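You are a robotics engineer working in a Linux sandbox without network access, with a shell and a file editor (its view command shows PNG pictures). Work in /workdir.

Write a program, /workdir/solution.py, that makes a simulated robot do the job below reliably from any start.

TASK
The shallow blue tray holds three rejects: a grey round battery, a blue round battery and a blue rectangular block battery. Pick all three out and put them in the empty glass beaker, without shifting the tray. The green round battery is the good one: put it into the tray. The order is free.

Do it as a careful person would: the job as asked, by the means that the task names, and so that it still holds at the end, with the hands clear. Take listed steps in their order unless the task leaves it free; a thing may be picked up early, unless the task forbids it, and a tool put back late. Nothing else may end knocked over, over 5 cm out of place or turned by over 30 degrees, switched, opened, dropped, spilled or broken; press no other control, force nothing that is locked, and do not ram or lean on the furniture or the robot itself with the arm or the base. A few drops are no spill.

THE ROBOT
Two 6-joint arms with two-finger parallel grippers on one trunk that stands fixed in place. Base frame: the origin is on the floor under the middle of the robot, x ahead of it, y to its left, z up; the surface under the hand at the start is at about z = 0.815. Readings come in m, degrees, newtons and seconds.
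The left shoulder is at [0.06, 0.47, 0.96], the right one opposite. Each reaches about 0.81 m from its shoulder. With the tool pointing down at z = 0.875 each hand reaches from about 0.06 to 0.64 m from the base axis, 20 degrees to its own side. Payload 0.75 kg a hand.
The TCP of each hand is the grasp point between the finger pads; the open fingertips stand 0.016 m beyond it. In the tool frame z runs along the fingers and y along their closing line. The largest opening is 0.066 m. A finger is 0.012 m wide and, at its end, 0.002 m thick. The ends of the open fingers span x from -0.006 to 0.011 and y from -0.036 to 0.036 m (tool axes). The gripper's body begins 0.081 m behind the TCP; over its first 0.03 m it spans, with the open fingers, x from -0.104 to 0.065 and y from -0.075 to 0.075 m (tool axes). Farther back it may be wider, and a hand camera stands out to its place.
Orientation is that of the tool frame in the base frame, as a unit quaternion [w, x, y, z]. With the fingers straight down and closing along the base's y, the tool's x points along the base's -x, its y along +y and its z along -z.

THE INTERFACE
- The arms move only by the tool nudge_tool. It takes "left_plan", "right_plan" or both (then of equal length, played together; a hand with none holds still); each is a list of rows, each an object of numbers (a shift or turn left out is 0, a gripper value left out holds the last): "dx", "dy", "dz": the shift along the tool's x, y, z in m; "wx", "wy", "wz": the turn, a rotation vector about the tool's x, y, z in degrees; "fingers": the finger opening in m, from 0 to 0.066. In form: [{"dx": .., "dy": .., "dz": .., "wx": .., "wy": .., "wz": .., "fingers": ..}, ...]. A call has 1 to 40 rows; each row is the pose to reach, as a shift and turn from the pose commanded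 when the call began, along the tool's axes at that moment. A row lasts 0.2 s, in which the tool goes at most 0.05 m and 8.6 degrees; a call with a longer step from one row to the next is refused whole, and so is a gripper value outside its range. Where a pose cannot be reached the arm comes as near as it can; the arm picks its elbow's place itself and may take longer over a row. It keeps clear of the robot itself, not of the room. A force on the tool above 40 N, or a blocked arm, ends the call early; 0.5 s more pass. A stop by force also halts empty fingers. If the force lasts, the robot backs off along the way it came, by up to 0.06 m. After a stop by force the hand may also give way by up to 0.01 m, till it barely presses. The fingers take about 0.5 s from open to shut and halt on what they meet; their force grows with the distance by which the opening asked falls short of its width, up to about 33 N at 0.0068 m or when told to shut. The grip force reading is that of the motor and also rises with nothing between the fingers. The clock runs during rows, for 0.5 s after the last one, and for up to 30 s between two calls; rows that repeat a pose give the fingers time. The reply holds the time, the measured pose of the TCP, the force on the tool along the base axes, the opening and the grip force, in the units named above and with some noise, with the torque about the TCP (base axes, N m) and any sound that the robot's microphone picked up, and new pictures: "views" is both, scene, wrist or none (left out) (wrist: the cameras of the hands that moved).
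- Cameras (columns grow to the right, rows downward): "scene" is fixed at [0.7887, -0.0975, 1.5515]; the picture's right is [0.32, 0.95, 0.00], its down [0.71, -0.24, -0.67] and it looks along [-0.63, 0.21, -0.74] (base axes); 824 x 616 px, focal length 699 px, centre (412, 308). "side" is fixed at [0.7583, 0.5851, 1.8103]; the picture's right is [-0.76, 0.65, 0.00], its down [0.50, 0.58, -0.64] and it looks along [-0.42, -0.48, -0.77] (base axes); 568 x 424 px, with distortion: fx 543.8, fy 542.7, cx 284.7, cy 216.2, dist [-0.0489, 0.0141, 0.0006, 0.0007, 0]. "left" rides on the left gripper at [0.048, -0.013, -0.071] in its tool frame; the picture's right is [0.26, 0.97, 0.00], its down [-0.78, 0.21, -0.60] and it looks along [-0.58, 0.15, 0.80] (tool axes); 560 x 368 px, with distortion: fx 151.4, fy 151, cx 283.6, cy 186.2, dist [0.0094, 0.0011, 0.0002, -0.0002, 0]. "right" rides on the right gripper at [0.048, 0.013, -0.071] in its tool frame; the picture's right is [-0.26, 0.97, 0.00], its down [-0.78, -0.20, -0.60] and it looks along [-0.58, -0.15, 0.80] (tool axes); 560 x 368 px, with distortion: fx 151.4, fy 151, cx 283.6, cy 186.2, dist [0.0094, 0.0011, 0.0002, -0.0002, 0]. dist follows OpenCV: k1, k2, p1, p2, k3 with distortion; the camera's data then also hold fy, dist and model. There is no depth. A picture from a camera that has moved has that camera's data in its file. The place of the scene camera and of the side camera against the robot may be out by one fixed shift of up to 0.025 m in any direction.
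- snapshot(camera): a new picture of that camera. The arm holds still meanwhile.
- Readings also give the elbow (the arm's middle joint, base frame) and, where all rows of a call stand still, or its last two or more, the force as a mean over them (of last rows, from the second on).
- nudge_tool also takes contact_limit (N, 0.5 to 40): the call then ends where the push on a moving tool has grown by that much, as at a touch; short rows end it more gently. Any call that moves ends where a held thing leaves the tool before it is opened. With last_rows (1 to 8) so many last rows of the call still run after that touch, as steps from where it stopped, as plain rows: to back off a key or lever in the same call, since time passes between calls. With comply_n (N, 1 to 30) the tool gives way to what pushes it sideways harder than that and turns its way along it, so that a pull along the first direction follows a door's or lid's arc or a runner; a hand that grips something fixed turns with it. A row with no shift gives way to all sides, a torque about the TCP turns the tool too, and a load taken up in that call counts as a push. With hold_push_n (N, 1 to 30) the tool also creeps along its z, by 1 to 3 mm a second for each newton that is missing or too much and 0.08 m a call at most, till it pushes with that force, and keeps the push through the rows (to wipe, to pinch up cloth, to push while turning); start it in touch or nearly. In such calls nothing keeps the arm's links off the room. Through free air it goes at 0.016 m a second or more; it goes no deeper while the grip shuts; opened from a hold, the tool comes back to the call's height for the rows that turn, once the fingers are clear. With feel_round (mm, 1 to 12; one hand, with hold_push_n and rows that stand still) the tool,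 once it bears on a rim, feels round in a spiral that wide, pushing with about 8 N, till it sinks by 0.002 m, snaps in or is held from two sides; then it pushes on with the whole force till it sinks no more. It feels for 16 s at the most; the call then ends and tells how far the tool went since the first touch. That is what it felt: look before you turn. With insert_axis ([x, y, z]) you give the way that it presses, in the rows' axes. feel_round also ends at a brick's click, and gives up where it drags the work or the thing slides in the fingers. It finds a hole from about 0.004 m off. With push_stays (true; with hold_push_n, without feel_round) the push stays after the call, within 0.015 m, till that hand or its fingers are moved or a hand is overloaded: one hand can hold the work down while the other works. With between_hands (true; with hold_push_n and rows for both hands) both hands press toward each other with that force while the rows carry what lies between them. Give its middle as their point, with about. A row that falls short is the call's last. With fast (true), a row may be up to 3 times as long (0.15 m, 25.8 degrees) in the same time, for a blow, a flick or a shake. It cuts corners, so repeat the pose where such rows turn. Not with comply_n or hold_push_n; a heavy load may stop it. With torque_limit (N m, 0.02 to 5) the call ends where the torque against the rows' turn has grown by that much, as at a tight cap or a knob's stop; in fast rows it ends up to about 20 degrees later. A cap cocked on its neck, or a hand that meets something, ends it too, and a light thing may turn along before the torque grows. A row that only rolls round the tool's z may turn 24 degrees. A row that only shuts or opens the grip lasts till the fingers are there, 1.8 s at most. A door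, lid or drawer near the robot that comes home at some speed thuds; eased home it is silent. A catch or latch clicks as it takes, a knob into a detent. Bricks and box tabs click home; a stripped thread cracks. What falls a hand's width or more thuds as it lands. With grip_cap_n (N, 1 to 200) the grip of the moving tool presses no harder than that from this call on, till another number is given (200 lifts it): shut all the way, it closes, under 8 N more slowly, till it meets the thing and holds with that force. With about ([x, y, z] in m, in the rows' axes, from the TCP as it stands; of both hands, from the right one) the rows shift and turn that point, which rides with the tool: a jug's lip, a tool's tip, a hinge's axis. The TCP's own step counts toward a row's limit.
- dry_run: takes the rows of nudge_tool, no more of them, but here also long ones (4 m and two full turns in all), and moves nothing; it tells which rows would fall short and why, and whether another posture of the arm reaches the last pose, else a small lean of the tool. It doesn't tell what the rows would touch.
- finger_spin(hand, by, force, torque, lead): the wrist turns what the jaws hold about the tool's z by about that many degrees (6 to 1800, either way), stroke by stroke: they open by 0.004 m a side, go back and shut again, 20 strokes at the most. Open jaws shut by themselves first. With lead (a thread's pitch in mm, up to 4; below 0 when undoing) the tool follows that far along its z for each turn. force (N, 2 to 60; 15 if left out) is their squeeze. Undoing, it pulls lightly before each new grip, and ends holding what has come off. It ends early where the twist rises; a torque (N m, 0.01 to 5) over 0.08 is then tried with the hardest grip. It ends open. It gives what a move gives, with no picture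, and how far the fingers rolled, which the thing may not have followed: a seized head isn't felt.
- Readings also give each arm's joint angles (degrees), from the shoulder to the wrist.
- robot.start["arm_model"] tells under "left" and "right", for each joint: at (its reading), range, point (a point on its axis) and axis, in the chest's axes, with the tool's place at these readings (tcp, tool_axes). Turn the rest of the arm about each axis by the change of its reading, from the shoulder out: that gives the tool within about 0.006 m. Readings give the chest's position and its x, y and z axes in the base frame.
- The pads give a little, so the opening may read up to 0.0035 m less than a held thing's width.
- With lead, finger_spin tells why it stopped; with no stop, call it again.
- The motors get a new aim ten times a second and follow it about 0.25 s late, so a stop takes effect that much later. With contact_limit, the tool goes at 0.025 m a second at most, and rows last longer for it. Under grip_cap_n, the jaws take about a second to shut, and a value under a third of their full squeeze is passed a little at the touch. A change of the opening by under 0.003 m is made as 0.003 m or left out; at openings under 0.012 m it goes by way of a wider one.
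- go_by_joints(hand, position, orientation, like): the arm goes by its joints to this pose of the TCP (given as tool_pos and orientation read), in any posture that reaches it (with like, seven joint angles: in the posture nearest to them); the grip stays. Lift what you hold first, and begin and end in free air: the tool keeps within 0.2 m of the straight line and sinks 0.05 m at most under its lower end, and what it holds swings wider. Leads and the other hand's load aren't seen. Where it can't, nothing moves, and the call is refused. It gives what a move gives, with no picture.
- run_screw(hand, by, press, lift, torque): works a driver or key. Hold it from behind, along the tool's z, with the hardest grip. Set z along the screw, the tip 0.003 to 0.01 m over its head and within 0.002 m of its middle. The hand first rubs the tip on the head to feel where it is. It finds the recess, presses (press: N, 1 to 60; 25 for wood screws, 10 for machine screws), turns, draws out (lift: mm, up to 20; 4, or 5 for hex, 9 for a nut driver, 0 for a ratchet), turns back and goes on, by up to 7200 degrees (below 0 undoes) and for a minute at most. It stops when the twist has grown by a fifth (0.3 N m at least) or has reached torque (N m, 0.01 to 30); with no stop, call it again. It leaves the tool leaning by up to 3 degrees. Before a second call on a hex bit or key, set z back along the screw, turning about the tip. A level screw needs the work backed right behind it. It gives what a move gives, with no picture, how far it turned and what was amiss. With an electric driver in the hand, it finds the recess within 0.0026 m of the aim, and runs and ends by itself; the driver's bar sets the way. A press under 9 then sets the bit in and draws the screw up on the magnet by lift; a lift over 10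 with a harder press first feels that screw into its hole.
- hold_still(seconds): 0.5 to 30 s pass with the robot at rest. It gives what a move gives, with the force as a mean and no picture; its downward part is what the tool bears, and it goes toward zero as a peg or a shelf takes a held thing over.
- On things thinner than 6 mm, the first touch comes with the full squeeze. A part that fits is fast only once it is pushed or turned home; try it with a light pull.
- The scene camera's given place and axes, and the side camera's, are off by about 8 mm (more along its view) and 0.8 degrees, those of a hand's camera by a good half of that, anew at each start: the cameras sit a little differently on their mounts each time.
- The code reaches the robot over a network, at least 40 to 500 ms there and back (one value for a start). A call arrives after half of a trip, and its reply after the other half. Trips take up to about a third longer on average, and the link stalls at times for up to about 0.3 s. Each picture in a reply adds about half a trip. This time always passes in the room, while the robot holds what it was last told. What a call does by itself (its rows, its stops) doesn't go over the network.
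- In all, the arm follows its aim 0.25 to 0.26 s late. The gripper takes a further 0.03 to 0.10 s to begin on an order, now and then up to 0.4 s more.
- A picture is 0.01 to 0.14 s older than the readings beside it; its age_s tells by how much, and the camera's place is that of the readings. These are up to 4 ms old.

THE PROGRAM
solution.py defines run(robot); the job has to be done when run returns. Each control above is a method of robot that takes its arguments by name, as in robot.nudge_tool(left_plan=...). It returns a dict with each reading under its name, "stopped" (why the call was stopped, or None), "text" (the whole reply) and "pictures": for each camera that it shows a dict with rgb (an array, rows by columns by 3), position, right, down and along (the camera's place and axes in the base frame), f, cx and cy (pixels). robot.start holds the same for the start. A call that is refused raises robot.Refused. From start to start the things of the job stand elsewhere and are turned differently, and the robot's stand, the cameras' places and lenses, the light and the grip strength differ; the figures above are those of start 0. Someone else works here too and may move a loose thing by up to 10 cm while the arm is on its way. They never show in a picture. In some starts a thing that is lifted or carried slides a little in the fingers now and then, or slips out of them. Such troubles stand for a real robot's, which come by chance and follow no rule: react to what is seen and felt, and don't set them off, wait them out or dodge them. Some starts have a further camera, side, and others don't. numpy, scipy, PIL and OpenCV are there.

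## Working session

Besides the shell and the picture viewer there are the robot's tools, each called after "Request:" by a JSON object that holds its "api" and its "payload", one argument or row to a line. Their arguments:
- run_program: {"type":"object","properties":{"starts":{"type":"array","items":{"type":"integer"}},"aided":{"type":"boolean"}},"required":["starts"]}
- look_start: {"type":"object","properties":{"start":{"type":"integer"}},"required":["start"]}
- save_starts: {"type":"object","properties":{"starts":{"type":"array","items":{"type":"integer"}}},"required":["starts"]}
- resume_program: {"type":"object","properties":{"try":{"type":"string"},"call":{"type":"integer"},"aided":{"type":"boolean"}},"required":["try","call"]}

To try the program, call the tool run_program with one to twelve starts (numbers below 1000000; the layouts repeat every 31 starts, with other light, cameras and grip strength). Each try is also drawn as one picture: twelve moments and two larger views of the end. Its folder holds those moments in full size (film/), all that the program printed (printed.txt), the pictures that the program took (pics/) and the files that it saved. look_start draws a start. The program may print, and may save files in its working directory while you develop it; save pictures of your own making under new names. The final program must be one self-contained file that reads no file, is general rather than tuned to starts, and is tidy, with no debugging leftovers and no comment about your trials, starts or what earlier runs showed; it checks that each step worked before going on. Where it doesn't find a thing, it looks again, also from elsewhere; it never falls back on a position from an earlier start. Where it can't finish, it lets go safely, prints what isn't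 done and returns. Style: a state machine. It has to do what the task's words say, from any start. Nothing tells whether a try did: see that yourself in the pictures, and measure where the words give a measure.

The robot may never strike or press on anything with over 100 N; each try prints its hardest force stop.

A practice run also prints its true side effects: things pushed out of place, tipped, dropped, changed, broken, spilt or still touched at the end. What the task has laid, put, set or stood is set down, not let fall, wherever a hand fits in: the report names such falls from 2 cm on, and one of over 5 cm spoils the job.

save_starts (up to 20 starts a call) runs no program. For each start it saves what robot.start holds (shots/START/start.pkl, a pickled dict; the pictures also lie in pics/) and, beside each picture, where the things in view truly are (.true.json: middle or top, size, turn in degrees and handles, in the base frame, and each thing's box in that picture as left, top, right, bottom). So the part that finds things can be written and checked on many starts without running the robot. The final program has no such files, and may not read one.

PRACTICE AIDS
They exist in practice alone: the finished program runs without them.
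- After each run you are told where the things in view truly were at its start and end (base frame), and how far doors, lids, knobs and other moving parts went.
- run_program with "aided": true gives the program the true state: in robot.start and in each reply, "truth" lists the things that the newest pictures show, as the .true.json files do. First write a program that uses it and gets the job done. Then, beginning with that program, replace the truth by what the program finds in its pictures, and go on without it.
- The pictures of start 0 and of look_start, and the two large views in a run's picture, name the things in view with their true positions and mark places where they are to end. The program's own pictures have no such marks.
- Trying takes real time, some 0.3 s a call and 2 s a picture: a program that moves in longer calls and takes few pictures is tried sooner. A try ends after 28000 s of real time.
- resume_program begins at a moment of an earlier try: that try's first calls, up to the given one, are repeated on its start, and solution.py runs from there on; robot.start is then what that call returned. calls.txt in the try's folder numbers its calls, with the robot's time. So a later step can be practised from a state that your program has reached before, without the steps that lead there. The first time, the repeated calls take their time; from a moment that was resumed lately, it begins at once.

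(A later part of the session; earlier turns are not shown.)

```bash
cd /workdir; ls; ls runs | tail -5; cat runs/008_start16/trace.txt; cat runs/008_start16/calls.txt | cut -c1-200
```

```text
dev
out
pics
runs
shots
solution.py
start0
007_start16
007_start23
007_start25
007_start28
008_start16
[2]   travel left [ 280.  423. 1085.] miss [-2.5  0.5  4.8] lag [ 0.06 -0.96 -0.16  0.18 -0.11  0.1 ] [1 0 1 1 0 1]
[3]   mount left [-3.2  1.4 -1.4] 1.0
[4]   travel left [ 280.  423. 1085.] miss [-1.7  0.2  2.6] lag [ 0.08  0.32 -0.19  0.03  0.17 -0.05] [0 1 1 1 1 0]
[6]   travel right [ 280. -423. 1085.] miss [-1.4 -0.5  3.5] lag [-0.22 -1.47 -0.02  0.03 -0.25 -0.06] [0 0 1 0 0 0]
[7]   mount right [ 8.4  1.  -7.2] 0.98
[8]   travel right [ 280. -423. 1085.] miss [-1.4 -0.7  1.8] lag [-0.25  0.29 -0.2   0.27 -0.09 -0.21] [0 1 1 1 0 1]
[8] == PREPARE -> SURVEY right None t 15 w 0.0659  
[11]   travel left [476. 140. 991.] miss [ 2.3  1.6 -6.1] lag [-0.25 -0.39 -0.07 -0.05 -0.09 -0.19] [0 1 1 0 0 1]
[11]   refine tray [487.2  96.8 824. ] -2.9 moved [3.2 3.5] skew [-4.5  0.4 -1. ] share 1.0
[11]   accept tray 0.68 True armskew [-4.5  0.4 -1. ]
[11]   refine block battery [499.2 134.9 841. ] -3.6 moved [2.  2.1] skew [ 0. -0. -0.] share 0.8
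[11]   accept block battery 0.66 True armskew [-4.5  0.4 -1. ]
[11]   refine blue battery [484.9  94.4 825.5] -3.9 moved [-0.2 -0.4] skew [0. 0. 0.] share 0.88
[11]   accept blue battery 0.96 True armskew [-4.5  0.4 -1. ]
[11]   refine grey battery [483.7  62.9 825.5] -2.6 moved [0.5 0.1] skew [-0.  0.  0.] share 0.89
[11]   accept grey battery 0.84 True armskew [-4.5  0.4 -1. ]
[12]   travel left [ 300.  107. 1037.] miss [ 0.5 -1.7 -9.6] lag [-0.29 -2.34  0.12  0.27 -0.11  0.11] [0 0 1 1 1 1]
[12]   refine beaker [281.9 138.8 862.5] -0.0 moved [0.7 1.3] skew [11.1  0.1  0. ] share 0.92
[12]   accept beaker 0.78 True armskew [ 6.6  0.5 -1. ]
[12] == SURVEY -> CHOOSE left None t 31 w 0.0659  
[12] == CHOOSE -> APPROACH left block battery t 31 w 0.0659 cost 1.7 lean 0 roll 0 
[13]   travel left [503. 135. 920.] miss [-1.8  1.9 -5. ] lag [ 0.12 -0.44 -0.74 -0.01  0.11  0.1 ] [1 1 1 1 0 1]
[13]   refine tray [488. 102. 824.] -2.6 moved [0.8 5.3] skew [-7.5  1.2 -1. ] share 1.0
[13]   accept tray 0.61 True armskew [-0.9  1.7 -2. ]
[13]   refine block battery [499.1 138.9 841. ] -3.7 moved [-0.6 -1.3] skew [-0.  0. -0.] share 0.76
[13]   accept block battery 0.86 True armskew [-0.9  1.7 -2. ]
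[13] == APPROACH -> GRASP left block battery t 36 w 0.0381  
[14]   creep miss [-0.5 -1.5  3.1] lean 1.5 lag [ 0.37 -0.08 -0.8  -0.3   0.17  0.62] [1 1 1 0 0 1]
[14]   refine tray [488. 102. 824.] -2.5 moved [ 0.1 -0. ] skew [-0.2  0.   0. ] share 1.0
[14]   accept tray 1.0 True armskew [-1.1  1.7 -2. ]
[14]   refine block battery [498.8 138.8 841. ] -3.2 moved [-0.3 -0.1] skew [-0.  0. -0.] share 0.78
[14]   accept block battery 0.84 True armskew [-1.1  1.7 -2. ]
[15]   creep miss [ 1.1  0.5 -0. ] lean 2.8 lag [ 0.15 -0.27 -0.46 -0.01  0.01  0.21] [1 1 1 0 0 1]
[15]   refine tray [488.  101.7 824. ] -2.5 moved [-0.  -0.2] skew [-0.2  0.1 -0. ] share 1.0
[15]   accept tray 1.0 True armskew [-1.3  1.8 -2. ]
[15]   refine block battery [498.9 138.8 841. ] -2.2 moved [0.1 0.2] skew [-0.  0. -0.] share 0.69
[15]   accept block battery 0.85 True armskew [-1.3  1.8 -2. ]
[16]   creep miss [-1.5 -0.7 -1.5] lean 1.0 lag [-0.13 -0.55 -0.23 -0.03 -0.32  0.03] [0 1 1 0 0 0]
[17]   creep miss [ 0.7 -0.1  1.1] lean 0.3 lag [ 0.07 -0.58  0.03  0.08 -0.46  0.12] [1 1 1 0 0 1]
[18]   creep miss [-0.5  0.9 -1.2] lean 0.3 lag [-0.13 -0.3  -0.72 -0.04  0.41  0.02] [0 1 1 0 1 1]
[19]   creep miss [ 0.9 -1.7 -0.6] lean 0.7 lag [-0.03 -2.47 -0.55 -0.06 -0.13  0.11] [0 0 1 0 0 0]
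[20]   creep miss [-0.2 -0.1  0. ] lean 0.5 lag [ 0.06 -2.51 -0.43 -0.01  0.27  0.03] [1 0 1 0 1 1]
[23]   lift lag [ 0.03 -3.13 -0.18 -0.04 -0.09  0.04]
[23] == GRASP -> CARRY left block battery t 53 w 0.0166  [('battery', [0.49, 0.1, 0.824]), ('lab bea', [0.287, 0.137, 0.862])]
[24]   travel left [284. 137. 987.] miss [ 1.  -1.7  2. ] lag [ 0.03 -0.18 -0.19 -0.09  0.18  0.09] [0 1 1 1 0 1]
[24]   held ([-0.2, 0.0, 25.3], 'was', [2.9, -0.0, 19.3], 'turn', 0.3)
[24]   refine beaker [284.2 138.8 862.5] -0.0 moved [ 1.  -1.3] skew [6.2 0.  0.1] share 1.0
[24]   accept beaker 0.66 True armskew [ 4.8  1.8 -1.9]
[24] == CARRY -> RELEASE left block battery t 58 w 0.0166 cost 0.6 lean 0 roll 0 
[25]   creep miss [-1.  -0.3 -0.8] lean 4.5 lag [ 0.14 -0.26 -0.26  0.04  0.28  0.33] [1 1 1 1 1 1]
[25]   held ([0.6, 0.0, 23.1], 'was', [-0.2, 0.0, 25.3], 'turn', -3.4)
[25]   refine beaker [283.9 138.1 862.5] 0.0 moved [-1.1 -0.2] skew [-0.4 -0.   0. ] share 1.0
[25]   accept beaker 0.58 True armskew [ 4.5  1.8 -1.9]
[26]   creep miss [-1.   1.   0.3] lean 5.6 lag [ 0.2  -0.09 -0.5  -0.06  0.11  0.35] [1 1 1 1 0 1]
[27]   creep miss [-0.9  1.4 -1.4] lean 0.3 lag [ 0.23 -0.35 -0.47 -0.12 -0.3   0.36] [1 1 1 1 0 1]
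[29]   lift lag [ 0.07 -2.36 -0.34 -0.03 -0.15  0.22]
[29] == RELEASE -> VERIFY left block battery t 68 w 0.0237  [('battery', [0.49, 0.1, 0.824]), ('lab bea', [0.285, 0.139, 0.862])]
[30]   travel left [ 325.  114. 1030.] miss [-0.6  2.8 -1. ] lag [ 0.09  0.07 -1.7  -0.07  0.49  0.06] [1 1 0 0 1 1]
[30]   accept beaker 0.14 False armskew [ 4.5  1.8 -1.9]
[30] PRINT Setback: the block battery does not show in the beaker
[30] == VERIFY -> SURVEY left block battery t 70 w 0.0392  [('battery', [0.49, 0.1, 0.824]), ('lab bea', [0.319, 0.117, 0.975])]
[31]   travel left [ 280.  423. 1085.] miss [-2.8 -0.4  7.2] lag [ 0.16 -1.12 -0.02  0.04  0.1   0.18] [1 0 1 1 1 1]
[34]   travel right [ 406.  -57. 1023.] miss [ 1.9 -1.6 -4.1] lag [ 0.48 -0.3  -0.53  0.   -0.21  0.69] [1 1 0 1 1 1]
[35]   travel right [ 459. -254. 1031.] miss [ 2.1  0.7 -7.2] lag [-0.09 -2.4  -0.17 -0.22  0.02 -0.24] [0 0 1 0 1 0]
[36]   travel right [ 280. -423. 1085.] miss [-0.2 -2.9  7.9] lag [ 0.36 -1.45  0.63  0.1  -0.27  0.36] [0 0 1 0 1 0]
[37]   travel left [ 447.  238. 1037.] miss [ 4.1 -0.6 -1.2] lag [-0.14 -0.39 -1.22 -0.1   0.59  0.45] [0 1 0 0 1 1]
[38]   travel left [ 314.   33. 1030.] miss [1.1 0.8 1.8] lag [-0.24 -0.7  -0.34 -0.2  -0.25 -0.3 ] [0 1 0 0 1 0]
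[39]   travel left [ 280.  423. 1085.] miss [ 1.6 -2.7  0.8] lag [ 0.72 -1.38  0.33  0.08 -0.1   0.79] [1 0 1 1 1 1]
[40]   travel right [ 330. -230. 1023.] miss [-2.9  2.2  0.9] lag [ 0.03  0.23 -1.   -0.09  0.24 -0.51] [1 1 0 0 1 0]
[41]   travel right [ 280. -423. 1085.] miss [-3.6  0.3 -0.8] lag [-0.01 -1.19  0.28  0.01 -0.27  0.16] [0 0 1 0 1 0]
[42]   travel left [ 321.  215. 1030.] miss [-0.9  0.9  0.5] lag [-0.28 -0.27 -0.8   0.14  0.21  0.37] [0 1 0 1 1 1]
[43]   travel left [ 531.   67. 1010.] miss [ 4.6  4.5 -4. ] lag [ 0.15 -0.65 -0.78 -0.27 -0.22 -0.05] [1 1 0 0 0 0]
[44]   travel left [ 280.  423. 1085.] miss [-0.1  0.7 -0.6] lag [ 0.1  -1.44  0.25 -0.03  0.18  0.19] [1 0 1 1 1 1]
[45]   travel right [ 568. -309. 1026.] miss [ 2.3  0.1 -1.9] lag [ 0.05 -0.23 -0.6   0.02 -0.12  0.1 ] [1 1 0 1 1 1]
[46]   travel right [ 280. -423. 1085.] miss [ 1.2  0.2 -1.2] lag [-0.08 -1.49  0.27  0.12  0.04 -0.24] [0 0 1 0 1 0]
[47]   travel left [ 561.  293. 1026.] miss [-1.3 -1.3  1.5] lag [-0.16 -0.57 -0.66 -0.11 -0.14 -0.39] [0 1 0 0 1 0]
[47] == SURVEY -> FINISH left block battery t 143 w 0.044  
[48]   travel left [ 280.  423. 1085.] miss [ 1.  -0.6 -0.1] lag [ 0.21 -1.34  0.17 -0.04  0.31  0.52] [1 0 1 1 1 1]
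[48] == FINISH -> DONE left block battery t 148 w 0.0448  
[48] PRINT Not done: the block battery is not in its place (the beaker was not found).
[48] PRINT Not done: the blue battery is not in its place (the beaker was not found).
[48] PRINT Not done: the grey battery is not in its place (the beaker was not found).
[48] PRINT Not done: the green battery is not in its place (too many setbacks).
1 1.0 s go_by_joints
2 4.7 s nudge_tool
3 4.8 s snapshot
4 6.8 s nudge_tool
5 7.9 s go_by_joints
6 12.6 s nudge_tool
7 12.8 s snapshot
8 14.8 s nudge_tool
9 14.9 s snapshot
10 15.2 s snapshot
11 21.1 s nudge_tool
12 30.7 s nudge_tool
13 36.2 s nudge_tool
14 38.2 s nudge_tool
15 40.2 s nudge_tool
16 41.8 s nudge_tool
17 43.1 s nudge_tool
18 44.4 s nudge_tool
19 45.7 s nudge_tool
20 47.0 s nudge_tool
21 50.0 s nudge_tool
22 51.3 s nudge_tool
23 52.6 s nudge_tool
24 57.8 s nudge_tool
25 60.2 s nudge_tool
26 63.6 s nudge_tool
27 64.8 s nudge_tool
28 66.5 s nudge_tool
29 67.8 s nudge_tool
30 70.5 s nudge_tool
31 74.9 s nudge_tool
32 75.0 s snapshot
33 75.3 s snapshot
34 81.3 s nudge_tool
35 88.2 s nudge_tool
36 92.2 s nudge_tool
37 95.9 s nudge_tool
38 100.3 s nudge_tool
39 105.5 s nudge_tool
40 109.0 s nudge_tool
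41 112.7 s nudge_tool
42 116.2 s nudge_tool
43 123.7 s nudge_tool
44 129.5 s nudge_tool
45 133.8 s nudge_tool
46 138.3 s nudge_tool
47 143.0 s nudge_tool
48 147.9 s nudge_tool
```

```bash
cd /workdir/dev; cat src/a_head.py src/b_things.py src/d_arm.py
```

```text
"""Move three reject batteries from the tray to the beaker and the green one into the tray.

The fixed camera says roughly where things are. Every grasp and release is then aimed by fitting
the known shapes to the hand's own camera, which is calibrated on the fingers it sees. The job
itself is the state machine in class Job. Lengths are in metres and angles in radians.
"""
import itertools
from dataclasses import dataclass, replace
from enum import Enum, auto

import cv2
import numpy as np
from scipy.ndimage import gaussian_filter1d
from scipy.spatial.transform import Rotation

DEG = np.pi / 180
X, Y, Z = np.eye(3)
DOWN = np.diag([-1.0, 1.0, -1.0])

TABLE = 0.815
WORK_AREA = ((0.15, 0.78), (-0.50, 0.45))
TRAY_FLOOR = 0.0035
TRAY_CORNER = 0.008
TRAY_WALL = 0.004
TRAY_TAPER = 0.003
TRAY_BEAD = 0.0015
RIM_RADIUS = 0.035
BEAKER_BORE = 0.033
SLEEVE = (-0.025, 0.016)

TIP = np.array([0.0036, 0.0, 0.016])
MAX_OPENING = 0.066


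# ---------------------------------------------------------------- geometry

def turn(vector):
    return Rotation.from_rotvec(vector).as_matrix()


def turn_vector(matrix):
    return Rotation.from_matrix(matrix).as_rotvec()


def about(axis, angles):
    return turn(np.multiply.outer(angles, axis))


def length(vectors):
    return np.linalg.norm(vectors, axis=-1)


def unit(vectors):
    return vectors / np.maximum(length(vectors), 1e-12)[..., None]


def combinations(*values):
    return np.array(list(itertools.product(*values)), float)


def ramp(values, low, high):
    """-1 at low, +1 at high."""
    return np.clip(2 * (values - low) / (high - low) - 1, -1, 1)


def circle(radius, count):
    angles = np.arange(count) * 2 * np.pi / count
    return radius * np.c_[np.cos(angles), np.sin(angles), np.zeros(count)]


def rounded_rectangle(half_x, half_y, radius, z):
    arcs = circle(radius, 16)
    quarters = [np.roll(arcs, -4 * k, axis=0)[:5] + [sx * (half_x - radius), sy * (half_y - radius), z]
                for k, (sx, sy) in enumerate(((1, 1), (-1, 1), (-1, -1), (1, -1)))]
    return np.vstack(quarters)


def box_distance(offsets, half):
    beyond = np.abs(offsets) - half
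    return length(np.maximum(beyond, 0)) + np.minimum(beyond.max(-1), 0)


def hull_order(points, eye):
    """Indices of the points that make up their silhouette as seen from eye, in order."""
    along = unit(points.mean(0) - eye)
    across = unit(np.cross(along, np.eye(3)[np.abs(along).argmin()]))
    rays = (points - eye) @ np.array([across, np.cross(along, across), along]).T
    flat = 1000 * rays[:, :2] / np.maximum(rays[:, 2:], 1e-3)
    return cv2.convexHull(flat.astype(np.float32), returnPoints=False).ravel()


def trace(corners, eye, count):
    """Evenly spaced points on a closed contour, with their outward normals as seen from eye."""
    edges = np.roll(corners, -1, axis=0) - corners
    seen = length(np.cross(edges, unit(corners - eye)))
    ends = np.cumsum(seen)
    marks = (np.arange(count) + 0.5) / count * ends[-1]
    index = np.searchsorted(ends, marks)
    points = corners[index] + edges[index] * (1 - (ends[index] - marks) / seen[index])[:, None]
    normals = unit(np.cross(edges[index], points - eye))
    return points, normals * np.sign(np.sum(normals * (points - points.mean(0))))


def finger_corners(opening, side, sections):
    """Corners of one finger's cross sections (z, x from, x to, inner y, outer y) in the tool frame."""
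    return np.array([[x, side * (opening / 2 + y), z]
                     for z, x0, x1, y0, y1 in sections for x in (x0, x1) for y in (y0, y1)])


FINGER = ((0.016, -0.0012, 0.0085, 0.0, 0.0018),
          (-0.024, -0.0164, 0.0164, 0.0042, 0.0196),
          (-0.050, -0.029, 0.031, 0.004, 0.027),
          (-0.066, -0.031, 0.029, 0.004, 0.027))


# ---------------------------------------------------------------- the things of the job

@dataclass(eq=False)
class Thing:
    """A shape of known size at a pose. A cell's x runs toward its cap, a block's z toward its terminals."""
    name: str
    shape: str
    colour: str
    half: np.ndarray
    centre: np.ndarray = None
    axes: np.ndarray = None

    def at(self, centre, axes):
        return replace(self, centre=centre, axes=axes)

    def seen_from(self, position, axes):
        return self.at((self.centre - position) @ axes, axes.T @ self.axes)

    def carried_by(self, position, axes):
        return self.at(position + axes @ self.centre, axes @ self.axes)

    def local(self, points):
        return (points - self.centre) @ self.axes

    def world(self, points):
        return self.centre + points @ self.axes.T

    @property
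    def half_height(self):
        rise = np.abs(self.axes[2])
        if self.shape == 'cell':
            return rise[0] * self.half[0] + np.hypot(rise[1], rise[2]) * self.half[1]
        return rise @ self.half

    @property
    def top(self):
        return self.centre[2] + self.half_height

    @property
    def bottom(self):
        return self.centre[2] - self.half_height

    def rests(self):
        """The ways it can lie on a level surface."""
        if self.shape == 'block':
            return [np.eye(3), about(X, 90 * DEG), about(Y, 90 * DEG)]
        return [np.eye(3)]

    def corners(self):
        """Points, in its own frame, whose hull is the thing."""
        a, b, c = self.half
        if self.shape == 'tray':
            return np.vstack([rounded_rectangle(a, b, TRAY_CORNER, c),
                              rounded_rectangle(a - TRAY_TAPER, b - TRAY_TAPER, TRAY_CORNER - TRAY_TAPER, -c)])
        if self.shape == 'block':
            return np.vstack([rounded_rectangle(a, b, 0.002, z) for z in (-c, c)])
        if self.shape == 'cell':
            return np.vstack([np.roll(circle(b, 12), 1, axis=1) + end * X for end in (-a, a)])
        return np.vstack([circle(a, 24) + end * Z for end in (-c, c)])

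    def outline(self, eye, count):
        """Points and normals of the contour that shows best: silhouette, a cell's sleeve, the beaker's rim."""
        own_eye = self.local(eye)
        if self.shape == 'beaker':
            contour = circle(RIM_RADIUS, 72) + self.half[2] * Z
        elif self.shape == 'cell':
            facing = unit(own_eye * [0, 1, 1])
            angles = np.linspace(-90, 90, 9)[:, None] * DEG
            arc = self.half[1] * (np.cos(angles) * facing + np.sin(angles) * np.cross(X, facing))
            contour = np.vstack([arc + SLEEVE[0] * X, arc[::-1] + SLEEVE[1] * X])
        else:
            corners = self.corners()
            contour = corners[hull_order(corners, own_eye)]
        return trace(self.world(contour), eye, count)

    def rim_edges(self, eye):
        """The tray's rim where it stands out: its outer edge, or its inner edge on walls that face the eye."""
        a, b, c = self.half - TRAY_BEAD
        points, normals = trace(self.world(rounded_rectangle(a, b, TRAY_CORNER - TRAY_BEAD, c)), eye, 160)
        beyond = self.side_distance(points + 0.001 * unit(eye - points)) - self.side_distance(points)
        normals[beyond > 0.00015] *= -1
        return points + TRAY_BEAD * normals, normals

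    def side_distance(self, points):
        """Level distance from the outer side of the tray or the beaker; below zero within."""
        flat = self.local(points)[..., :2]
        if self.shape == 'tray':
            return box_distance(flat, self.half[:2] - TRAY_CORNER) - TRAY_CORNER
        return length(flat) - self.half[0]

    def distance(self, points):
        """Distance of points from the thing; tray and beaker count by their walls."""
        if self.shape == 'block':
            return box_distance(self.local(points), self.half)
        if self.shape == 'cell':
            own = self.local(points)
            return box_distance(np.stack([own[..., 0], length(own[..., 1:])], -1), self.half[:2])
        wall = TRAY_WALL if self.shape == 'tray' else self.half[0] - BEAKER_BORE
        offsets = np.stack([self.side_distance(points) + wall / 2, points[..., 2] - self.centre[2]], -1)
        return box_distance(offsets, np.array([wall / 2, self.half[2]]))


CELL_HALF = np.array([0.025, 0.007, 0.007])
MODELS = {thing.name: thing for thing in (
    Thing('tray', 'tray', 'teal', np.array([0.0425, 0.065, 0.009])),
    Thing('beaker', 'beaker', 'glass', np.array([0.036, 0.036, 0.0475])),
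    Thing('block battery', 'block', 'blue', np.array([0.013, 0.009, 0.0225])),
    Thing('blue battery', 'cell', 'blue', CELL_HALF),
    Thing('grey battery', 'cell', 'grey', CELL_HALF),
    Thing('green battery', 'cell', 'green', CELL_HALF))}
REJECTS = ('block battery', 'blue battery', 'grey battery')
GOOD = 'green battery'


# ---------------------------------------------------------------- the arms

SHOULDER, ELBOW = 1, 2
STRETCH = 0.592
CRUISE = TABLE + 0.165
JOINT_LOW = np.array([-170, -95, 10, -110, 15, -165]) * DEG
JOINT_HIGH = np.array([170, 66, 170, 110, 120, 165]) * DEG
FIRST_LAG = np.array([[-0.12, -2.2, -0.8, -0.15, -0.18, -0.2], [0.12, -0.4, -0.15, 0.12, 0.18, 0.15]]) * DEG
GRIP_FORCE = 18


class Interrupted(Exception):
    """A move ended before its last row."""


class Arm:
    """One arm. Poses are those of the real hand: the readings, corrected by what its camera has shown.

    A joint stops short of its aim by friction and sag. That lag is kept for either way of turning,
    measured anew after each move and added to the next aim.
    """

    def __init__(self, robot, name):
        self.robot, self.name = robot, name
        model, chest = robot.start['arm_model'][name], np.array(robot.start['chest position'])
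        points = np.array(model['point'])
        upper = points[3] - points[1]
        self.base = chest + points[1]
        self.upper, self.fore, self.hand = length(np.array([upper, points[5] - points[3], model['tcp'] - points[5]]))
        self.crook = np.arctan2(upper @ np.cross(model['axis'][1], Z), upper[2]) - model['at'][1] * DEG
        self.mount = nominal_mount(name)
        self.skew = np.zeros(3)
        self.lag = FIRST_LAG.copy()
        self.rising = np.zeros(6, int)
        self.held = None
        self.parked = False
        self.note(robot.start)
        self.aim = self.q.copy()

    def forward(self, q):
        upper, fore = q[1] + self.crook, q[1] + q[2]
        wrist = (self.upper * np.array([np.sin(upper), 0, np.cos(upper)])
                 + self.fore * np.array([np.sin(fore), 0, np.cos(fore)]))
        waist = about(Z, q[0])
        axes = waist @ about(Y, fore) @ Rotation.from_euler('ZYZ', q[3:]).as_matrix()
        return self.base + waist @ wrist + self.hand * axes[:, 2], axes

    def inverse(self, position, axes):
        wrist = position - self.hand * axes[..., 2] - self.base
        span = length(wrist)
        waist = np.arctan2(wrist[..., 1], wrist[..., 0])
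        polar = np.arccos(wrist[..., 2] / span)
        excess = self.upper ** 2 - self.fore ** 2
        shoulder = polar - np.arccos(np.clip((span ** 2 + excess) / (2 * self.upper * span), -1, 1)) - self.crook
        fore = polar + np.arccos(np.clip((span ** 2 - excess) / (2 * self.fore * span), -1, 1))
        rest = about(Y, -fore) @ about(Z, -waist) @ axes
        return np.stack([waist, shoulder, fore - shoulder, np.arctan2(rest[..., 1, 2], rest[..., 0, 2]),
                         np.arccos(np.clip(rest[..., 2, 2], -1, 1)), np.arctan2(rest[..., 2, 1], -rest[..., 2, 0])], -1)

    @property
    def tilt(self):
        return turn([self.skew[1], self.skew[2], 0])

    def pose(self, q=None):
        position, axes = self.forward(self.q if q is None else q)
        return position + self.skew[0] * Z, self.tilt @ axes

    def joints(self, position, axes):
        return self.inverse(position - self.skew[0] * Z, self.tilt.T @ axes)

    def to_wrist(self, position, axes):
        return position - self.skew[0] * Z - self.hand * axes[..., 2] @ self.tilt - self.base

    def within_reach(self, position, axes):
        """The position, drawn level toward the shoulder as far as it takes to reach it."""
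        wrist = self.to_wrist(position, axes)
        level = wrist * [1, 1, 0]
        beyond = length(level) - np.sqrt(np.maximum(STRETCH ** 2 - wrist[..., 2] ** 2, 0))
        return position - unit(level) * np.maximum(beyond, 0)[..., None]

    def strain(self, position, axes):
        """A cost for poses near the end of the reach or of a joint's range; infinite beyond."""
        q, span = self.joints(position, axes), length(self.to_wrist(position, axes))
        room = np.minimum(q - JOINT_LOW, JOINT_HIGH - q)
        cost = (np.maximum(span - 0.57, 0) / 0.012) ** 2 + np.sum(np.maximum(1 - room[..., 3:] / (20 * DEG), 0) ** 2, -1)
        return np.where((span < STRETCH - 0.002) & (room.min(-1) > 0), cost + (q[..., 5] / (150 * DEG)) ** 2, np.inf)

    def with_fixed_elbow(self, q, position, axes):
        """Joints near q that put the fingertips where that pose has them; the tool may lean a little."""
        free = [0, 1, 3, 4, 5]

        def miss(joints):
            at, turned = self.pose(joints)
            return np.r_[position + axes @ TIP - at - turned @ TIP, 0.005 * turn_vector(axes @ turned.T)]

        q = q.copy()
        for _ in range(4):
            error = miss(q)
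            slopes = np.stack([(error - miss(q + 1e-5 * np.eye(6)[k])) / 1e-5 for k in free], 1)
            q[free] += np.linalg.lstsq(slopes, error, rcond=None)[0]
        return q

    def note(self, reply):
        w, x, y, z = reply[self.name + '_orientation']
        self.q = self.inverse(np.array(reply[self.name + '_tool_pos']), Rotation.from_quat([x, y, z, w]).as_matrix())
        self.opening = reply[self.name + '_grip_width']
        self.reply = reply

    def send(self, aims, **options):
        """Play aims, given as joint angles, as rows of nudge_tool."""
        fingers = {'fingers': float(options.pop('fingers'))} if 'fingers' in options else {}
        self.parked = False
        for first in range(0, len(aims), 40):
            start, start_axes = self.forward(self.aim)
            rows = []
            for aim in aims[first:first + 40]:
                position, axes = self.forward(aim)
                values = np.r_[(position - start) @ start_axes, turn_vector(start_axes.T @ axes) / DEG]
                rows.append(dict(zip(('dx', 'dy', 'dz', 'wx', 'wy', 'wz'), map(float, values)), **fingers))
            self.note(self.robot.nudge_tool(**{self.name + '_plan': rows}, **options))
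            self.aim = aim
            if self.reply['stopped']:
                raise Interrupted(self.reply['stopped'])

    def follow(self, path, **options):
        """Bring the joints themselves along the path, and come to rest."""
        aims, aim, last = [], self.aim, self.q
        for q in path:
            moves = np.abs(q - last) > 0.03 * DEG
            self.rising = np.where(moves, q > last, self.rising)
            last = np.where(moves, q, last)
            following = np.where(moves, q + self.lag[self.rising, range(6)], aim)
            count = self.rows_between(aim, following, 0.045, 8 * DEG)
            aims += list(np.linspace(aim, following, count + 1)[1:])
            aim = following
        self.send(aims + [aim] * 2, **options)
        self.lag[self.rising, range(6)] = self.aim - self.q

    def rows_between(self, a, b, shift, angle):
        (start, start_axes), (end, end_axes) = self.forward(a), self.forward(b)
        turned = max(length(turn_vector(start_axes.T @ end_axes)), np.abs(b - a).max() / 2)
        return int(max(length(end - start) / shift, turned / angle)) + 1

    def column(self, q):
        """Joints on the way from q straight up to cruising height."""
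        position, axes = self.pose(q)
        rise = CRUISE - (position + axes @ TIP)[2]
        steps = np.linspace(0, rise, int(rise / 0.02) + 2) if rise > 0.003 else [0]
        return [self.joints(self.within_reach(position + step * Z, axes), axes) for step in steps]

    def crossing(self, a, b):
        """Joints on a straight way from a to b that starts and ends softly."""
        start, end = self.pose(a)[0], self.pose(b)[0]
        path = []
        for phase in np.linspace(0, np.pi, self.rows_between(a, b, 0.022, 4.5 * DEG) + 2)[1:]:
            share = (1 - np.cos(phase)) / 2
            axes = self.pose(a + share * (b - a))[1]
            path.append(self.joints(self.within_reach(start + share * (end - start), axes), axes))
        return path

    def travel(self, position, axes, **options):
        """Go up, across above everything of the job, and down to the pose."""
        up, down = self.column(self.q), self.column(self.joints(self.within_reach(position, axes), axes))[::-1]
        self.follow(up[1:] + self.crossing(up[-1], down[0]) + down[1:], **options)

    def creep(self, position, axes, **options):
        """A short, exact move. The elbow keeps still, so that its play stays out of it."""
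        goal = self.with_fixed_elbow(self.q, position, axes)
        self.follow(np.linspace(self.q, goal, self.rows_between(self.q, goal, 0.005, 2 * DEG) + 1)[1:], **options)

    def lift_off(self):
        """Start upward by the shoulder alone, so that nothing is dragged while its friction turns round."""
        first, aim = self.q[SHOULDER], self.aim.copy()
        aim[SHOULDER] = min(aim[SHOULDER], first + 0.8 * self.lag[0, SHOULDER])
        for _ in range(6):
            aim = aim - 0.7 * DEG * np.eye(6)[SHOULDER]
            self.send(list(np.linspace(self.aim, aim, 4)[1:]))
            if self.q[SHOULDER] < first - 0.4 * DEG:
                break
        self.rising[SHOULDER] = 0
        self.lag[0, SHOULDER] = self.aim[SHOULDER] - self.q[SHOULDER]

    def set_fingers(self, opening, rows=4):
        self.send([self.aim] * rows, fingers=np.clip(opening, 0, MAX_OPENING), grip_cap_n=GRIP_FORCE)

    def look(self):
        """The view of the hand's camera, without what the fingers hide."""
        picture = (self.reply.get('pictures') or {}).get(self.name) or self.picture()
        position, axes = self.pose()
        view = View(picture, position + axes @ self.mount[0], axes @ self.mount[1], position)
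        hide_fingers(view, position, axes, self.opening)
        return view

    def picture(self):
        return self.robot.snapshot(camera=self.name)['pictures'][self.name]

    def adjust(self, view, skew):
        view.correct(skew)
        self.skew = self.skew + skew

    @property
    def rest_place(self):
        return np.array([0.28, 0.9 * self.base[1], TABLE + 0.27])

    def park(self):
        if not self.parked:
            self.travel(self.rest_place, DOWN)
            self.parked = True

    def regain(self):
        """Get clear of the table and give the arm a known aim, when its aim is not known."""
        position, axes = self.pose()
        if position[2] < CRUISE:
            lifted = self.within_reach(np.r_[position[:2], CRUISE + 0.04], axes)
            rows = [dict(zip(('dx', 'dy', 'dz'), map(float, share * (lifted - position) @ axes)))
                    for share in np.linspace(0, 1, 11)[1:]]
            self.note(self.robot.nudge_tool(**{self.name + '_plan': rows}))
            position, axes = self.pose()
        q = self.joints(self.within_reach(position + 0.03 * Z, axes), axes)
        position, axes = self.forward(q)
        x, y, z, w = Rotation.from_matrix(axes).as_quat().tolist()
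        self.note(self.robot.go_by_joints(hand=self.name, position=position.tolist(), orientation=[w, x, y, z]))
        self.aim = q
        self.rising = (self.aim - self.q > self.lag.mean(0)).astype(int)
```

```bash
cd /workdir/dev; cat src/c_vision.py
```

```text
# ---------------------------------------------------------------- seeing

class View:
    """One undistorted picture, balanced so that the table is white, with the camera's pose."""

    def __init__(self, picture, eye, axes, pivot=None):
        self.eye, self.axes, self.pivot = eye, axes, pivot
        self.focal = np.array([picture['f'], picture.get('fy', picture['f'])])
        self.middle = np.array([picture['cx'], picture['cy']])
        lens = np.array([[self.focal[0], 0, self.middle[0]], [0, self.focal[1], self.middle[1]], [0, 0, 1]])
        distortion = np.array(picture.get('dist', np.zeros(5)), float)
        raw = np.asarray(picture['rgb'], np.float32)
        rgb = cv2.undistort(raw, lens, distortion)
        self.clear = (cv2.undistort(np.ones_like(raw[..., 0]), lens, distortion) > 0.99).astype(np.float32)
        table = self.sample(rgb, self.pixels(combinations(np.arange(0.25, 0.7, 0.01), np.arange(-0.3, 0.3, 0.01), [TABLE])))
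        table = table[table.min(1) > 40]
        if len(table) < 100:
            table = rgb.reshape(-1, 3)
        white = np.median(table[table.min(1) >= np.percentile(table.min(1), 50)], axis=0)
        self.rgb = cv2.GaussianBlur(rgb / np.maximum(white, 1), (0, 0), 0.7)
        self.grey = self.rgb.mean(2)

    def pixels(self, points):
        rays = (points - self.eye) @ self.axes
        return rays[..., :2] / np.maximum(rays[..., 2:], 1e-4) * self.focal + self.middle

    def ground(self, pixel, z):
        ray = self.axes @ np.r_[(pixel - self.middle) / self.focal, 1]
        return self.eye + ray * (z - self.eye[2]) / min(ray[2], -1e-6)

    @staticmethod
    def sample(image, pixels):
        grid = np.clip(pixels, -1e4, 1e4).astype(np.float32).reshape(len(pixels), -1, 2)
        return cv2.remap(image, grid, None, cv2.INTER_LINEAR).reshape(pixels.shape[:-1] + image.shape[2:])

    def silhouette(self, points, margin=0):
        mask = np.zeros(self.clear.shape, np.uint8)
        hull = cv2.convexHull(np.clip(self.pixels(points), -4000, 4000).round().astype(np.int32))
        cv2.fillConvexPoly(mask, hull, 1)
        if margin:
            cv2.polylines(mask, [hull], True, 1, 2 * margin)
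        return mask > 0

    def hide(self, points, margin=2):
        """Leave out of all later fits whatever lies behind the hull of these points."""
        self.clear[self.silhouette(points, margin)] = 0

    def correct(self, skew):
        """Raise the camera by skew[0] and tilt it about the hand by skew[1:]."""
        tilt = turn([skew[1], skew[2], 0])
        self.eye = self.pivot + tilt @ (self.eye - self.pivot) + skew[0] * Z
        self.axes = tilt @ self.axes
        self.pivot = self.pivot + skew[0] * Z

    def evidence(self, colour):
        """Per pixel, from -1 to 1, how much it looks like that colour."""
        r, g, b = cv2.split(self.rgb)
        tint = (b - r) / (b + 0.05)
        hue = (g - r + 0.012) / (np.maximum(b - r, 0) + 0.024)
        if colour == 'teal':
            return np.minimum(ramp(tint, 0.2, 0.45), np.minimum(ramp(hue, 0.2, 0.45), ramp(hue, 1.0, 0.8)))
        if colour == 'blue':
            return np.minimum(ramp(tint, 0.15, 0.35), ramp(hue, 0.51, 0.39))
        if colour == 'green':
            return ramp((g - np.maximum(r, b)) / (g + 0.05), 0.03, 0.2)
        if colour == 'grey':
            spread = self.rgb.max(2) - self.rgb.min(2)
            return np.minimum(ramp(spread / (self.rgb.max(2) + 0.05), 0.55, 0.3), ramp(self.grey, 0.75, 0.55))
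        return np.minimum(ramp(tint, 0.4, 0.2), ramp(self.grey, 0.45, 0.7))


def edge_offsets(view, feature, pixels, normals, reach, ridge=False):
    """How far along each normal the feature drops most steeply (or has its trough), and how clearly."""
    steps = np.arange(-reach - 2, reach + 2.01, 0.5)
    lines = pixels[:, None] + normals[:, None] * steps[:, None]
    profile = view.sample(feature, lines)
    if ridge:
        response = 4 * gaussian_filter1d(profile, 2.4, axis=1, order=2)
    else:
        response = -2 * gaussian_filter1d(profile, 1.2, axis=1, order=1)
    best = response[:, 4:-4].argmax(1) + 4
    rows = np.arange(len(best))
    before, peak, after = (response[rows, best + k] for k in (-1, 0, 1))
    fraction = np.clip(0.5 * (before - after) / np.minimum(before - 2 * peak + after, -1e-9), -1, 1)
    clear = view.sample(view.clear, lines).min(1) > 0.99
    return steps[best] + 0.5 * fraction, peak * clear, clear


def fit_outline(view, outline, move, spread, feature, faintest, reaches, ridge=False):
    """Find the parameters x for which move(points, x) lays the outline on the feature's edges.

    outline(x) gives points and normals before the move, and spread is how far each parameter is
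    expected to be from zero. Returns x and the share of the visible outline that was found.
    """
    x = np.zeros(len(spread))
    for reach in reaches:
        points, outward = outline(x)
        pixels = view.pixels(move(points, x))
        tangents = view.pixels(move(points + 1e-4 * np.cross(outward, unit(points - view.eye)), x)) - pixels
        normals = unit(tangents[:, ::-1] * [1, -1])
        normals *= np.sign(np.sum(normals * (view.pixels(move(points + 1e-4 * outward, x)) - pixels), 1))[:, None]
        offsets, strength, clear = edge_offsets(view, feature, pixels, normals, reach, ridge)
        slopes = np.stack([np.sum((view.pixels(move(points, x + 1e-3 * spread * e)) - pixels) * normals, 1) * 1e3
                           for e in np.eye(len(x))], 1)
        step = np.zeros(len(x))
        for tolerance in (reach, reach / 2, reach / 4, reach / 4):
            errors = offsets - slopes @ step
            weights = (strength > faintest) / (1 + (errors / tolerance) ** 2) ** 2
            weighted = slopes.T * weights
            step = np.linalg.solve(weighted @ slopes + np.eye(len(x)), weighted @ offsets - x / spread)
        x = x + step * spread
    return x, np.mean((strength > faintest) & (np.abs(errors) < 1.0)) / max(clear.mean(), 0.5)


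def refine(view, thing, skew_spread):
    """Fit a thing that stands level; with it, how much the hand is higher and more tilted than thought."""
    def slide(points, x):
        return thing.centre + (points - thing.centre) @ about(Z, x[2]).T + [x[0], x[1], 0]

    def move(points, x):
        return view.pivot + (slide(points, x) - view.pivot - x[3] * Z) @ turn([x[4], x[5], 0])

    def outline(x):
        eye = view.eye - [x[0], x[1], 0]
        return thing.rim_edges(eye) if thing.shape == 'tray' else thing.outline(eye, 96)

    spread = np.maximum(np.r_[0.008, 0.008, 8 * DEG * (thing.shape != 'beaker'), skew_spread], 1e-6)
    if thing.shape == 'tray':
        feature, faintest, reaches = view.rgb[..., 2] - view.rgb[..., 0], 0.012, (10, 8, 6, 4, 3, 2, 2)
    elif thing.shape == 'beaker':
        feature, faintest, reaches = np.log(view.grey + 0.05), 0.03, (6, 4, 3, 2, 2)
    else:
        feature, faintest, reaches = view.evidence(thing.colour), 0.15, (5, 4, 3, 2)
    x, share = fit_outline(view, outline, move, spread, feature, faintest, reaches, thing.shape == 'beaker')
    return thing.at(slide(thing.centre, x), about(Z, x[2]) @ thing.axes), x[3:], share


def match(view, thing, evidence, shifts):
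    """For each shift of the thing, how well the evidence fills its outline and stops there (-1 to 1)."""
    points, normals = thing.outline(view.eye, 28)
    middle = points.mean(0)
    inside = np.vstack([points - 0.002 * normals, middle + 0.45 * (points[::2] - middle)])
    filled = view.sample(evidence, view.pixels(inside + shifts[:, None])).mean(1)
    spilt = view.sample(evidence, view.pixels(points + 0.003 * normals + shifts[:, None])).mean(1)
    return 0.6 * filled - 0.4 * spilt


def search(view, poses, evidence, radius):
    """The best of the poses, each shifted by up to radius, and its score."""
    step = 0.004 if poses[0].shape == 'tray' else 0.002
    offsets = np.arange(-int(radius / step), int(radius / step) + 1) * step
    shifts = combinations(offsets, offsets, [0])
    scores = np.array([match(view, pose, evidence, shifts) for pose in poses])
    k, j = np.unravel_index(scores.argmax(), scores.shape)
    return poses[k].at(poses[k].centre + shifts[j], poses[k].axes), scores[k, j]


def blobs(view, model, evidence):
    """Spots on the table where a patch of the model's colour is large enough, with their reach."""
    count, _, stats, middles = cv2.connectedComponentsWithStats((evidence > 0).astype(np.uint8))
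    found = []
    for k in range(1, count):
        spot = view.ground(middles[k], TABLE + model.half.min())
        scale = length(spot - view.eye) / view.focal[0]
        share = stats[k, cv2.CC_STAT_AREA] * scale ** 2 / (4 * np.sort(model.half)[1:].prod())
        if in_work_area(spot) and 0.15 < share < 8:
            found.append((abs(np.log(share)), spot * [1, 1, 0] + TABLE * Z, 0.012 + 0.01 * np.sqrt(share)))
    return [entry[1:] for entry in sorted(found, key=lambda entry: entry[0])[:12]]


def in_work_area(point):
    return all(low < value < high for value, (low, high) in zip(point, WORK_AREA))


def find_rims(view, area=WORK_AREA):
    """Places where the beaker's dark rim may be, best first, each with a score up to 1."""
    model, step = MODELS['beaker'], 0.00125
    border = 36
    xs, ys = (np.arange(low - border * step, high + border * step, step) for low, high in area)
    plane = np.stack(np.broadcast_arrays(xs[:, None], ys, TABLE + 2 * model.half[2]), -1)
    pixels = view.pixels(plane)
    top = cv2.GaussianBlur(view.sample(np.log(view.grey + 0.05), pixels), (0, 0), 0.6)
    top[view.sample(view.clear, pixels) < 0.99] = np.nan

    def shifted(offset):
        i, j = border + np.round(offset[:2] / step).astype(int)
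        return top[i:i + len(xs) - 2 * border, j:j + len(ys) - 2 * border]

    total = 0
    for radius in RIM_RADIUS * np.array([0.95, 1.0, 1.05]):
        votes = 0
        for way in circle(1, 48):
            beside = np.minimum(shifted(way * (radius - 0.004)), shifted(way * (radius + 0.004)))
            votes = votes + np.nan_to_num(np.clip((beside - shifted(way * radius)) / 0.12, -0.3, 1))
        total = np.maximum(total, votes / 48)
    found = []
    for _ in range(4):
        i, j = np.unravel_index(total.argmax(), total.shape)
        centre = np.array([xs[i + border], ys[j + border], TABLE + model.half[2]])
        found.append((model.at(centre, np.eye(3)), float(total[i, j])))
        total[max(i - 24, 0):i + 24, max(j - 24, 0):j + 24] = -1
    return found


def nominal_mount(hand):
    """Place and axes of a hand's camera in the tool frame, as drawn."""
    side = 1 if hand == 'left' else -1
    right, along = unit(np.array([0.2565 * side, 0.9665, 0])), unit(np.array([-0.5775, 0.1533 * side, 0.802]))
    return np.array([0.048, -0.013 * side, -0.071]), np.array([right, np.cross(along, right), along]).T


def calibrate_mount(pictures, hand):
    """The camera's true place and axes in the tool frame, from pictures of the wide open fingertips."""
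    eye, axes = nominal_mount(hand)
    views = [View(picture, eye, axes) for picture in pictures]
    view = views[0]
    brightest = np.max([each.rgb.max(2) / np.percentile(each.grey[:150], 80) for each in views], axis=0)

    def outline(shift):
        found = []
        for side in (-1, 1):
            corners = finger_corners(MAX_OPENING, side, FINGER[:2])
            points, normals = trace(corners[hull_order(corners, eye + shift)], eye + shift, 120)
            keep = points[:, 2] > FINGER[1][0] + 0.001
            found.append((points[keep], normals[keep]))
        return tuple(np.vstack(part) for part in zip(*found))

    points, normals = outline(np.zeros(3))
    shifts = combinations(*[np.arange(-0.0168, 0.017, 0.0012)] * 3)
    dark = cv2.GaussianBlur(ramp(brightest, 0.9, 0.5), (0, 0), 1.0)
    inner, outer = (view.sample(dark, view.pixels(points[::2] + gap * normals[::2] - shifts[:, None]))
                    for gap in (-0.001, 0.001))
    first = shifts[(inner - outer).mean(1).argmax()]

    def move(points, x):
        return eye + (points - eye - first - x[:3]) @ turn(x[3:])

    spread = np.r_[[0.004] * 3, [0.35 * DEG] * 3]
    x, share = fit_outline(view, lambda x: outline(first + x[:3]), move, spread, -brightest, 0.03, (4, 3, 2, 2))
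    return eye + first + x[:3], turn(x[3:]) @ axes, share


def hide_fingers(view, position, axes, opening):
    for side in (-1, 1):
        for sections in zip(FINGER, FINGER[1:]):
            view.hide(position + finger_corners(opening, side, sections) @ axes.T)


def surface_under(point, tray):
    inside = tray is not None and tray.side_distance(point) < -TRAY_WALL
    return TABLE + TRAY_FLOOR * inside


def facing_its_cap(view, cell):
    """The cell with the same sleeve, turned so that its cap is at the end that shows more white."""
    white = view.evidence('white') * view.clear
    other = cell.at(cell.world(sum(SLEEVE) * X), cell.axes @ about(Z, np.pi))
    spots = combinations([0.019, 0.021, 0.023], [-0.003, 0, 0.003], [0.003])
    return max((cell, other), key=lambda thing: view.sample(white, view.pixels(thing.world(spots))).mean())


def standing(thing, tray):
    """The thing let down on the table or the tray's floor."""
    height = surface_under(thing.centre, tray) + thing.half_height
    return thing.at(np.r_[thing.centre[:2], height], thing.axes)


def locate(view, model, tray=None, spots=None):
    """Poses and scores of a tray or battery, best first, near the given spots or anywhere in view."""
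    evidence = view.evidence(model.colour) * view.clear
    found = []
    for spot, radius in blobs(view, model, evidence) if spots is None else spots:
        poses = [standing(model.at(spot, about(Z, yaw) @ rest), tray)
                 for rest in model.rests() for yaw in np.arange(0, 180, 12) * DEG]
        thing, score = search(view, poses, evidence, radius)
        found.append((standing(thing, tray), score))
    return sorted(found, key=lambda entry: -entry[1])


def candidates(view, model, tray=None):
    return find_rims(view) if model.shape == 'beaker' else locate(view, model, tray)


def relocate(view, thing, radius):
    """The thing's pose and score, if it has at most shifted by radius and turned a little."""
    if thing.shape == 'beaker':
        return find_rims(view, [(middle - radius, middle + radius) for middle in thing.centre[:2]])[0]
    poses = [thing.at(thing.centre, about(Z, yaw * DEG) @ thing.axes) for yaw in (0, -7, 7)]
    return search(view, poses, view.evidence(thing.colour) * view.clear, radius)


def refit_held(view, held, position, axes):
    """The held battery, in the tool frame, as it now sits between the fingers; None if it does not show."""
    pad = TIP - 0.005 * Z
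    evidence = view.evidence(held.colour) * view.clear
    slides = np.arange(-0.02, 0.0201, 0.002)
    best, best_score = None, -np.inf
    for angle in np.arange(-40, 41, 10) * DEG:
        turned = held.at(pad + about(Y, angle) @ (held.centre - pad), about(Y, angle) @ held.axes)
        ways = turned.axes.T[:1] if held.shape == 'cell' else np.array([X, Z])
        shifts = combinations(*[slides] * len(ways)) @ ways
        scores = match(view, turned.carried_by(position, axes), evidence, shifts @ axes.T)
        scores = scores - 6 * length(shifts) - 0.25 * abs(angle)
        if scores.max() > best_score:
            best, best_score = turned.at(turned.centre + shifts[scores.argmax()], turned.axes), scores.max()

    def slide(points, x):
        return pad + (points - pad) @ about(Y, x[2]).T + [x[0], 0, x[1]]

    points, normals = best.outline((view.eye - position) @ axes, 96)
    x, share = fit_outline(view, lambda x: (position + points @ axes.T, normals @ axes.T),
                           lambda seen, x: position + slide((seen - position) @ axes, x) @ axes.T,
                           np.array([0.003, 0.0005, 3 * DEG]), evidence, 0.15, (4, 3, 2))
    if best_score < 0.15:
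        return None
    return best.at(slide(best.centre, x), about(Y, x[2]) @ best.axes)


def shows_in_beaker(view, beaker, colour):
    """Whether something of that colour lies in the lower half of the beaker."""
    lower = view.silhouette(np.vstack([beaker.world(circle(0.03, 16) + z * Z) for z in (-beaker.half[2], -0.01)]))
    mouth = view.silhouette(beaker.world(circle(0.031, 24) + beaker.half[2] * Z))
    patch = (view.evidence(colour) > 0.3) & lower & mouth & (view.clear > 0)
    scale = length(beaker.centre - 0.03 * Z - view.eye) / view.focal[0]
    return cv2.erode(patch.astype(np.uint8), np.ones((2, 2))).sum() * scale ** 2 > 0.008 ** 2


def is_bare(view, spots):
    """For each spot, whether there is nothing but table top for a finger's length around it."""
    around = np.vstack([circle(radius, 16) for radius in (0.012, 0.03, 0.05)])
    colours = view.sample(view.rgb, view.pixels(spots[:, None] + around))
    return ((colours.min(2) > 0.55) & (np.ptp(colours, axis=2) < 0.2)).all(1)
```

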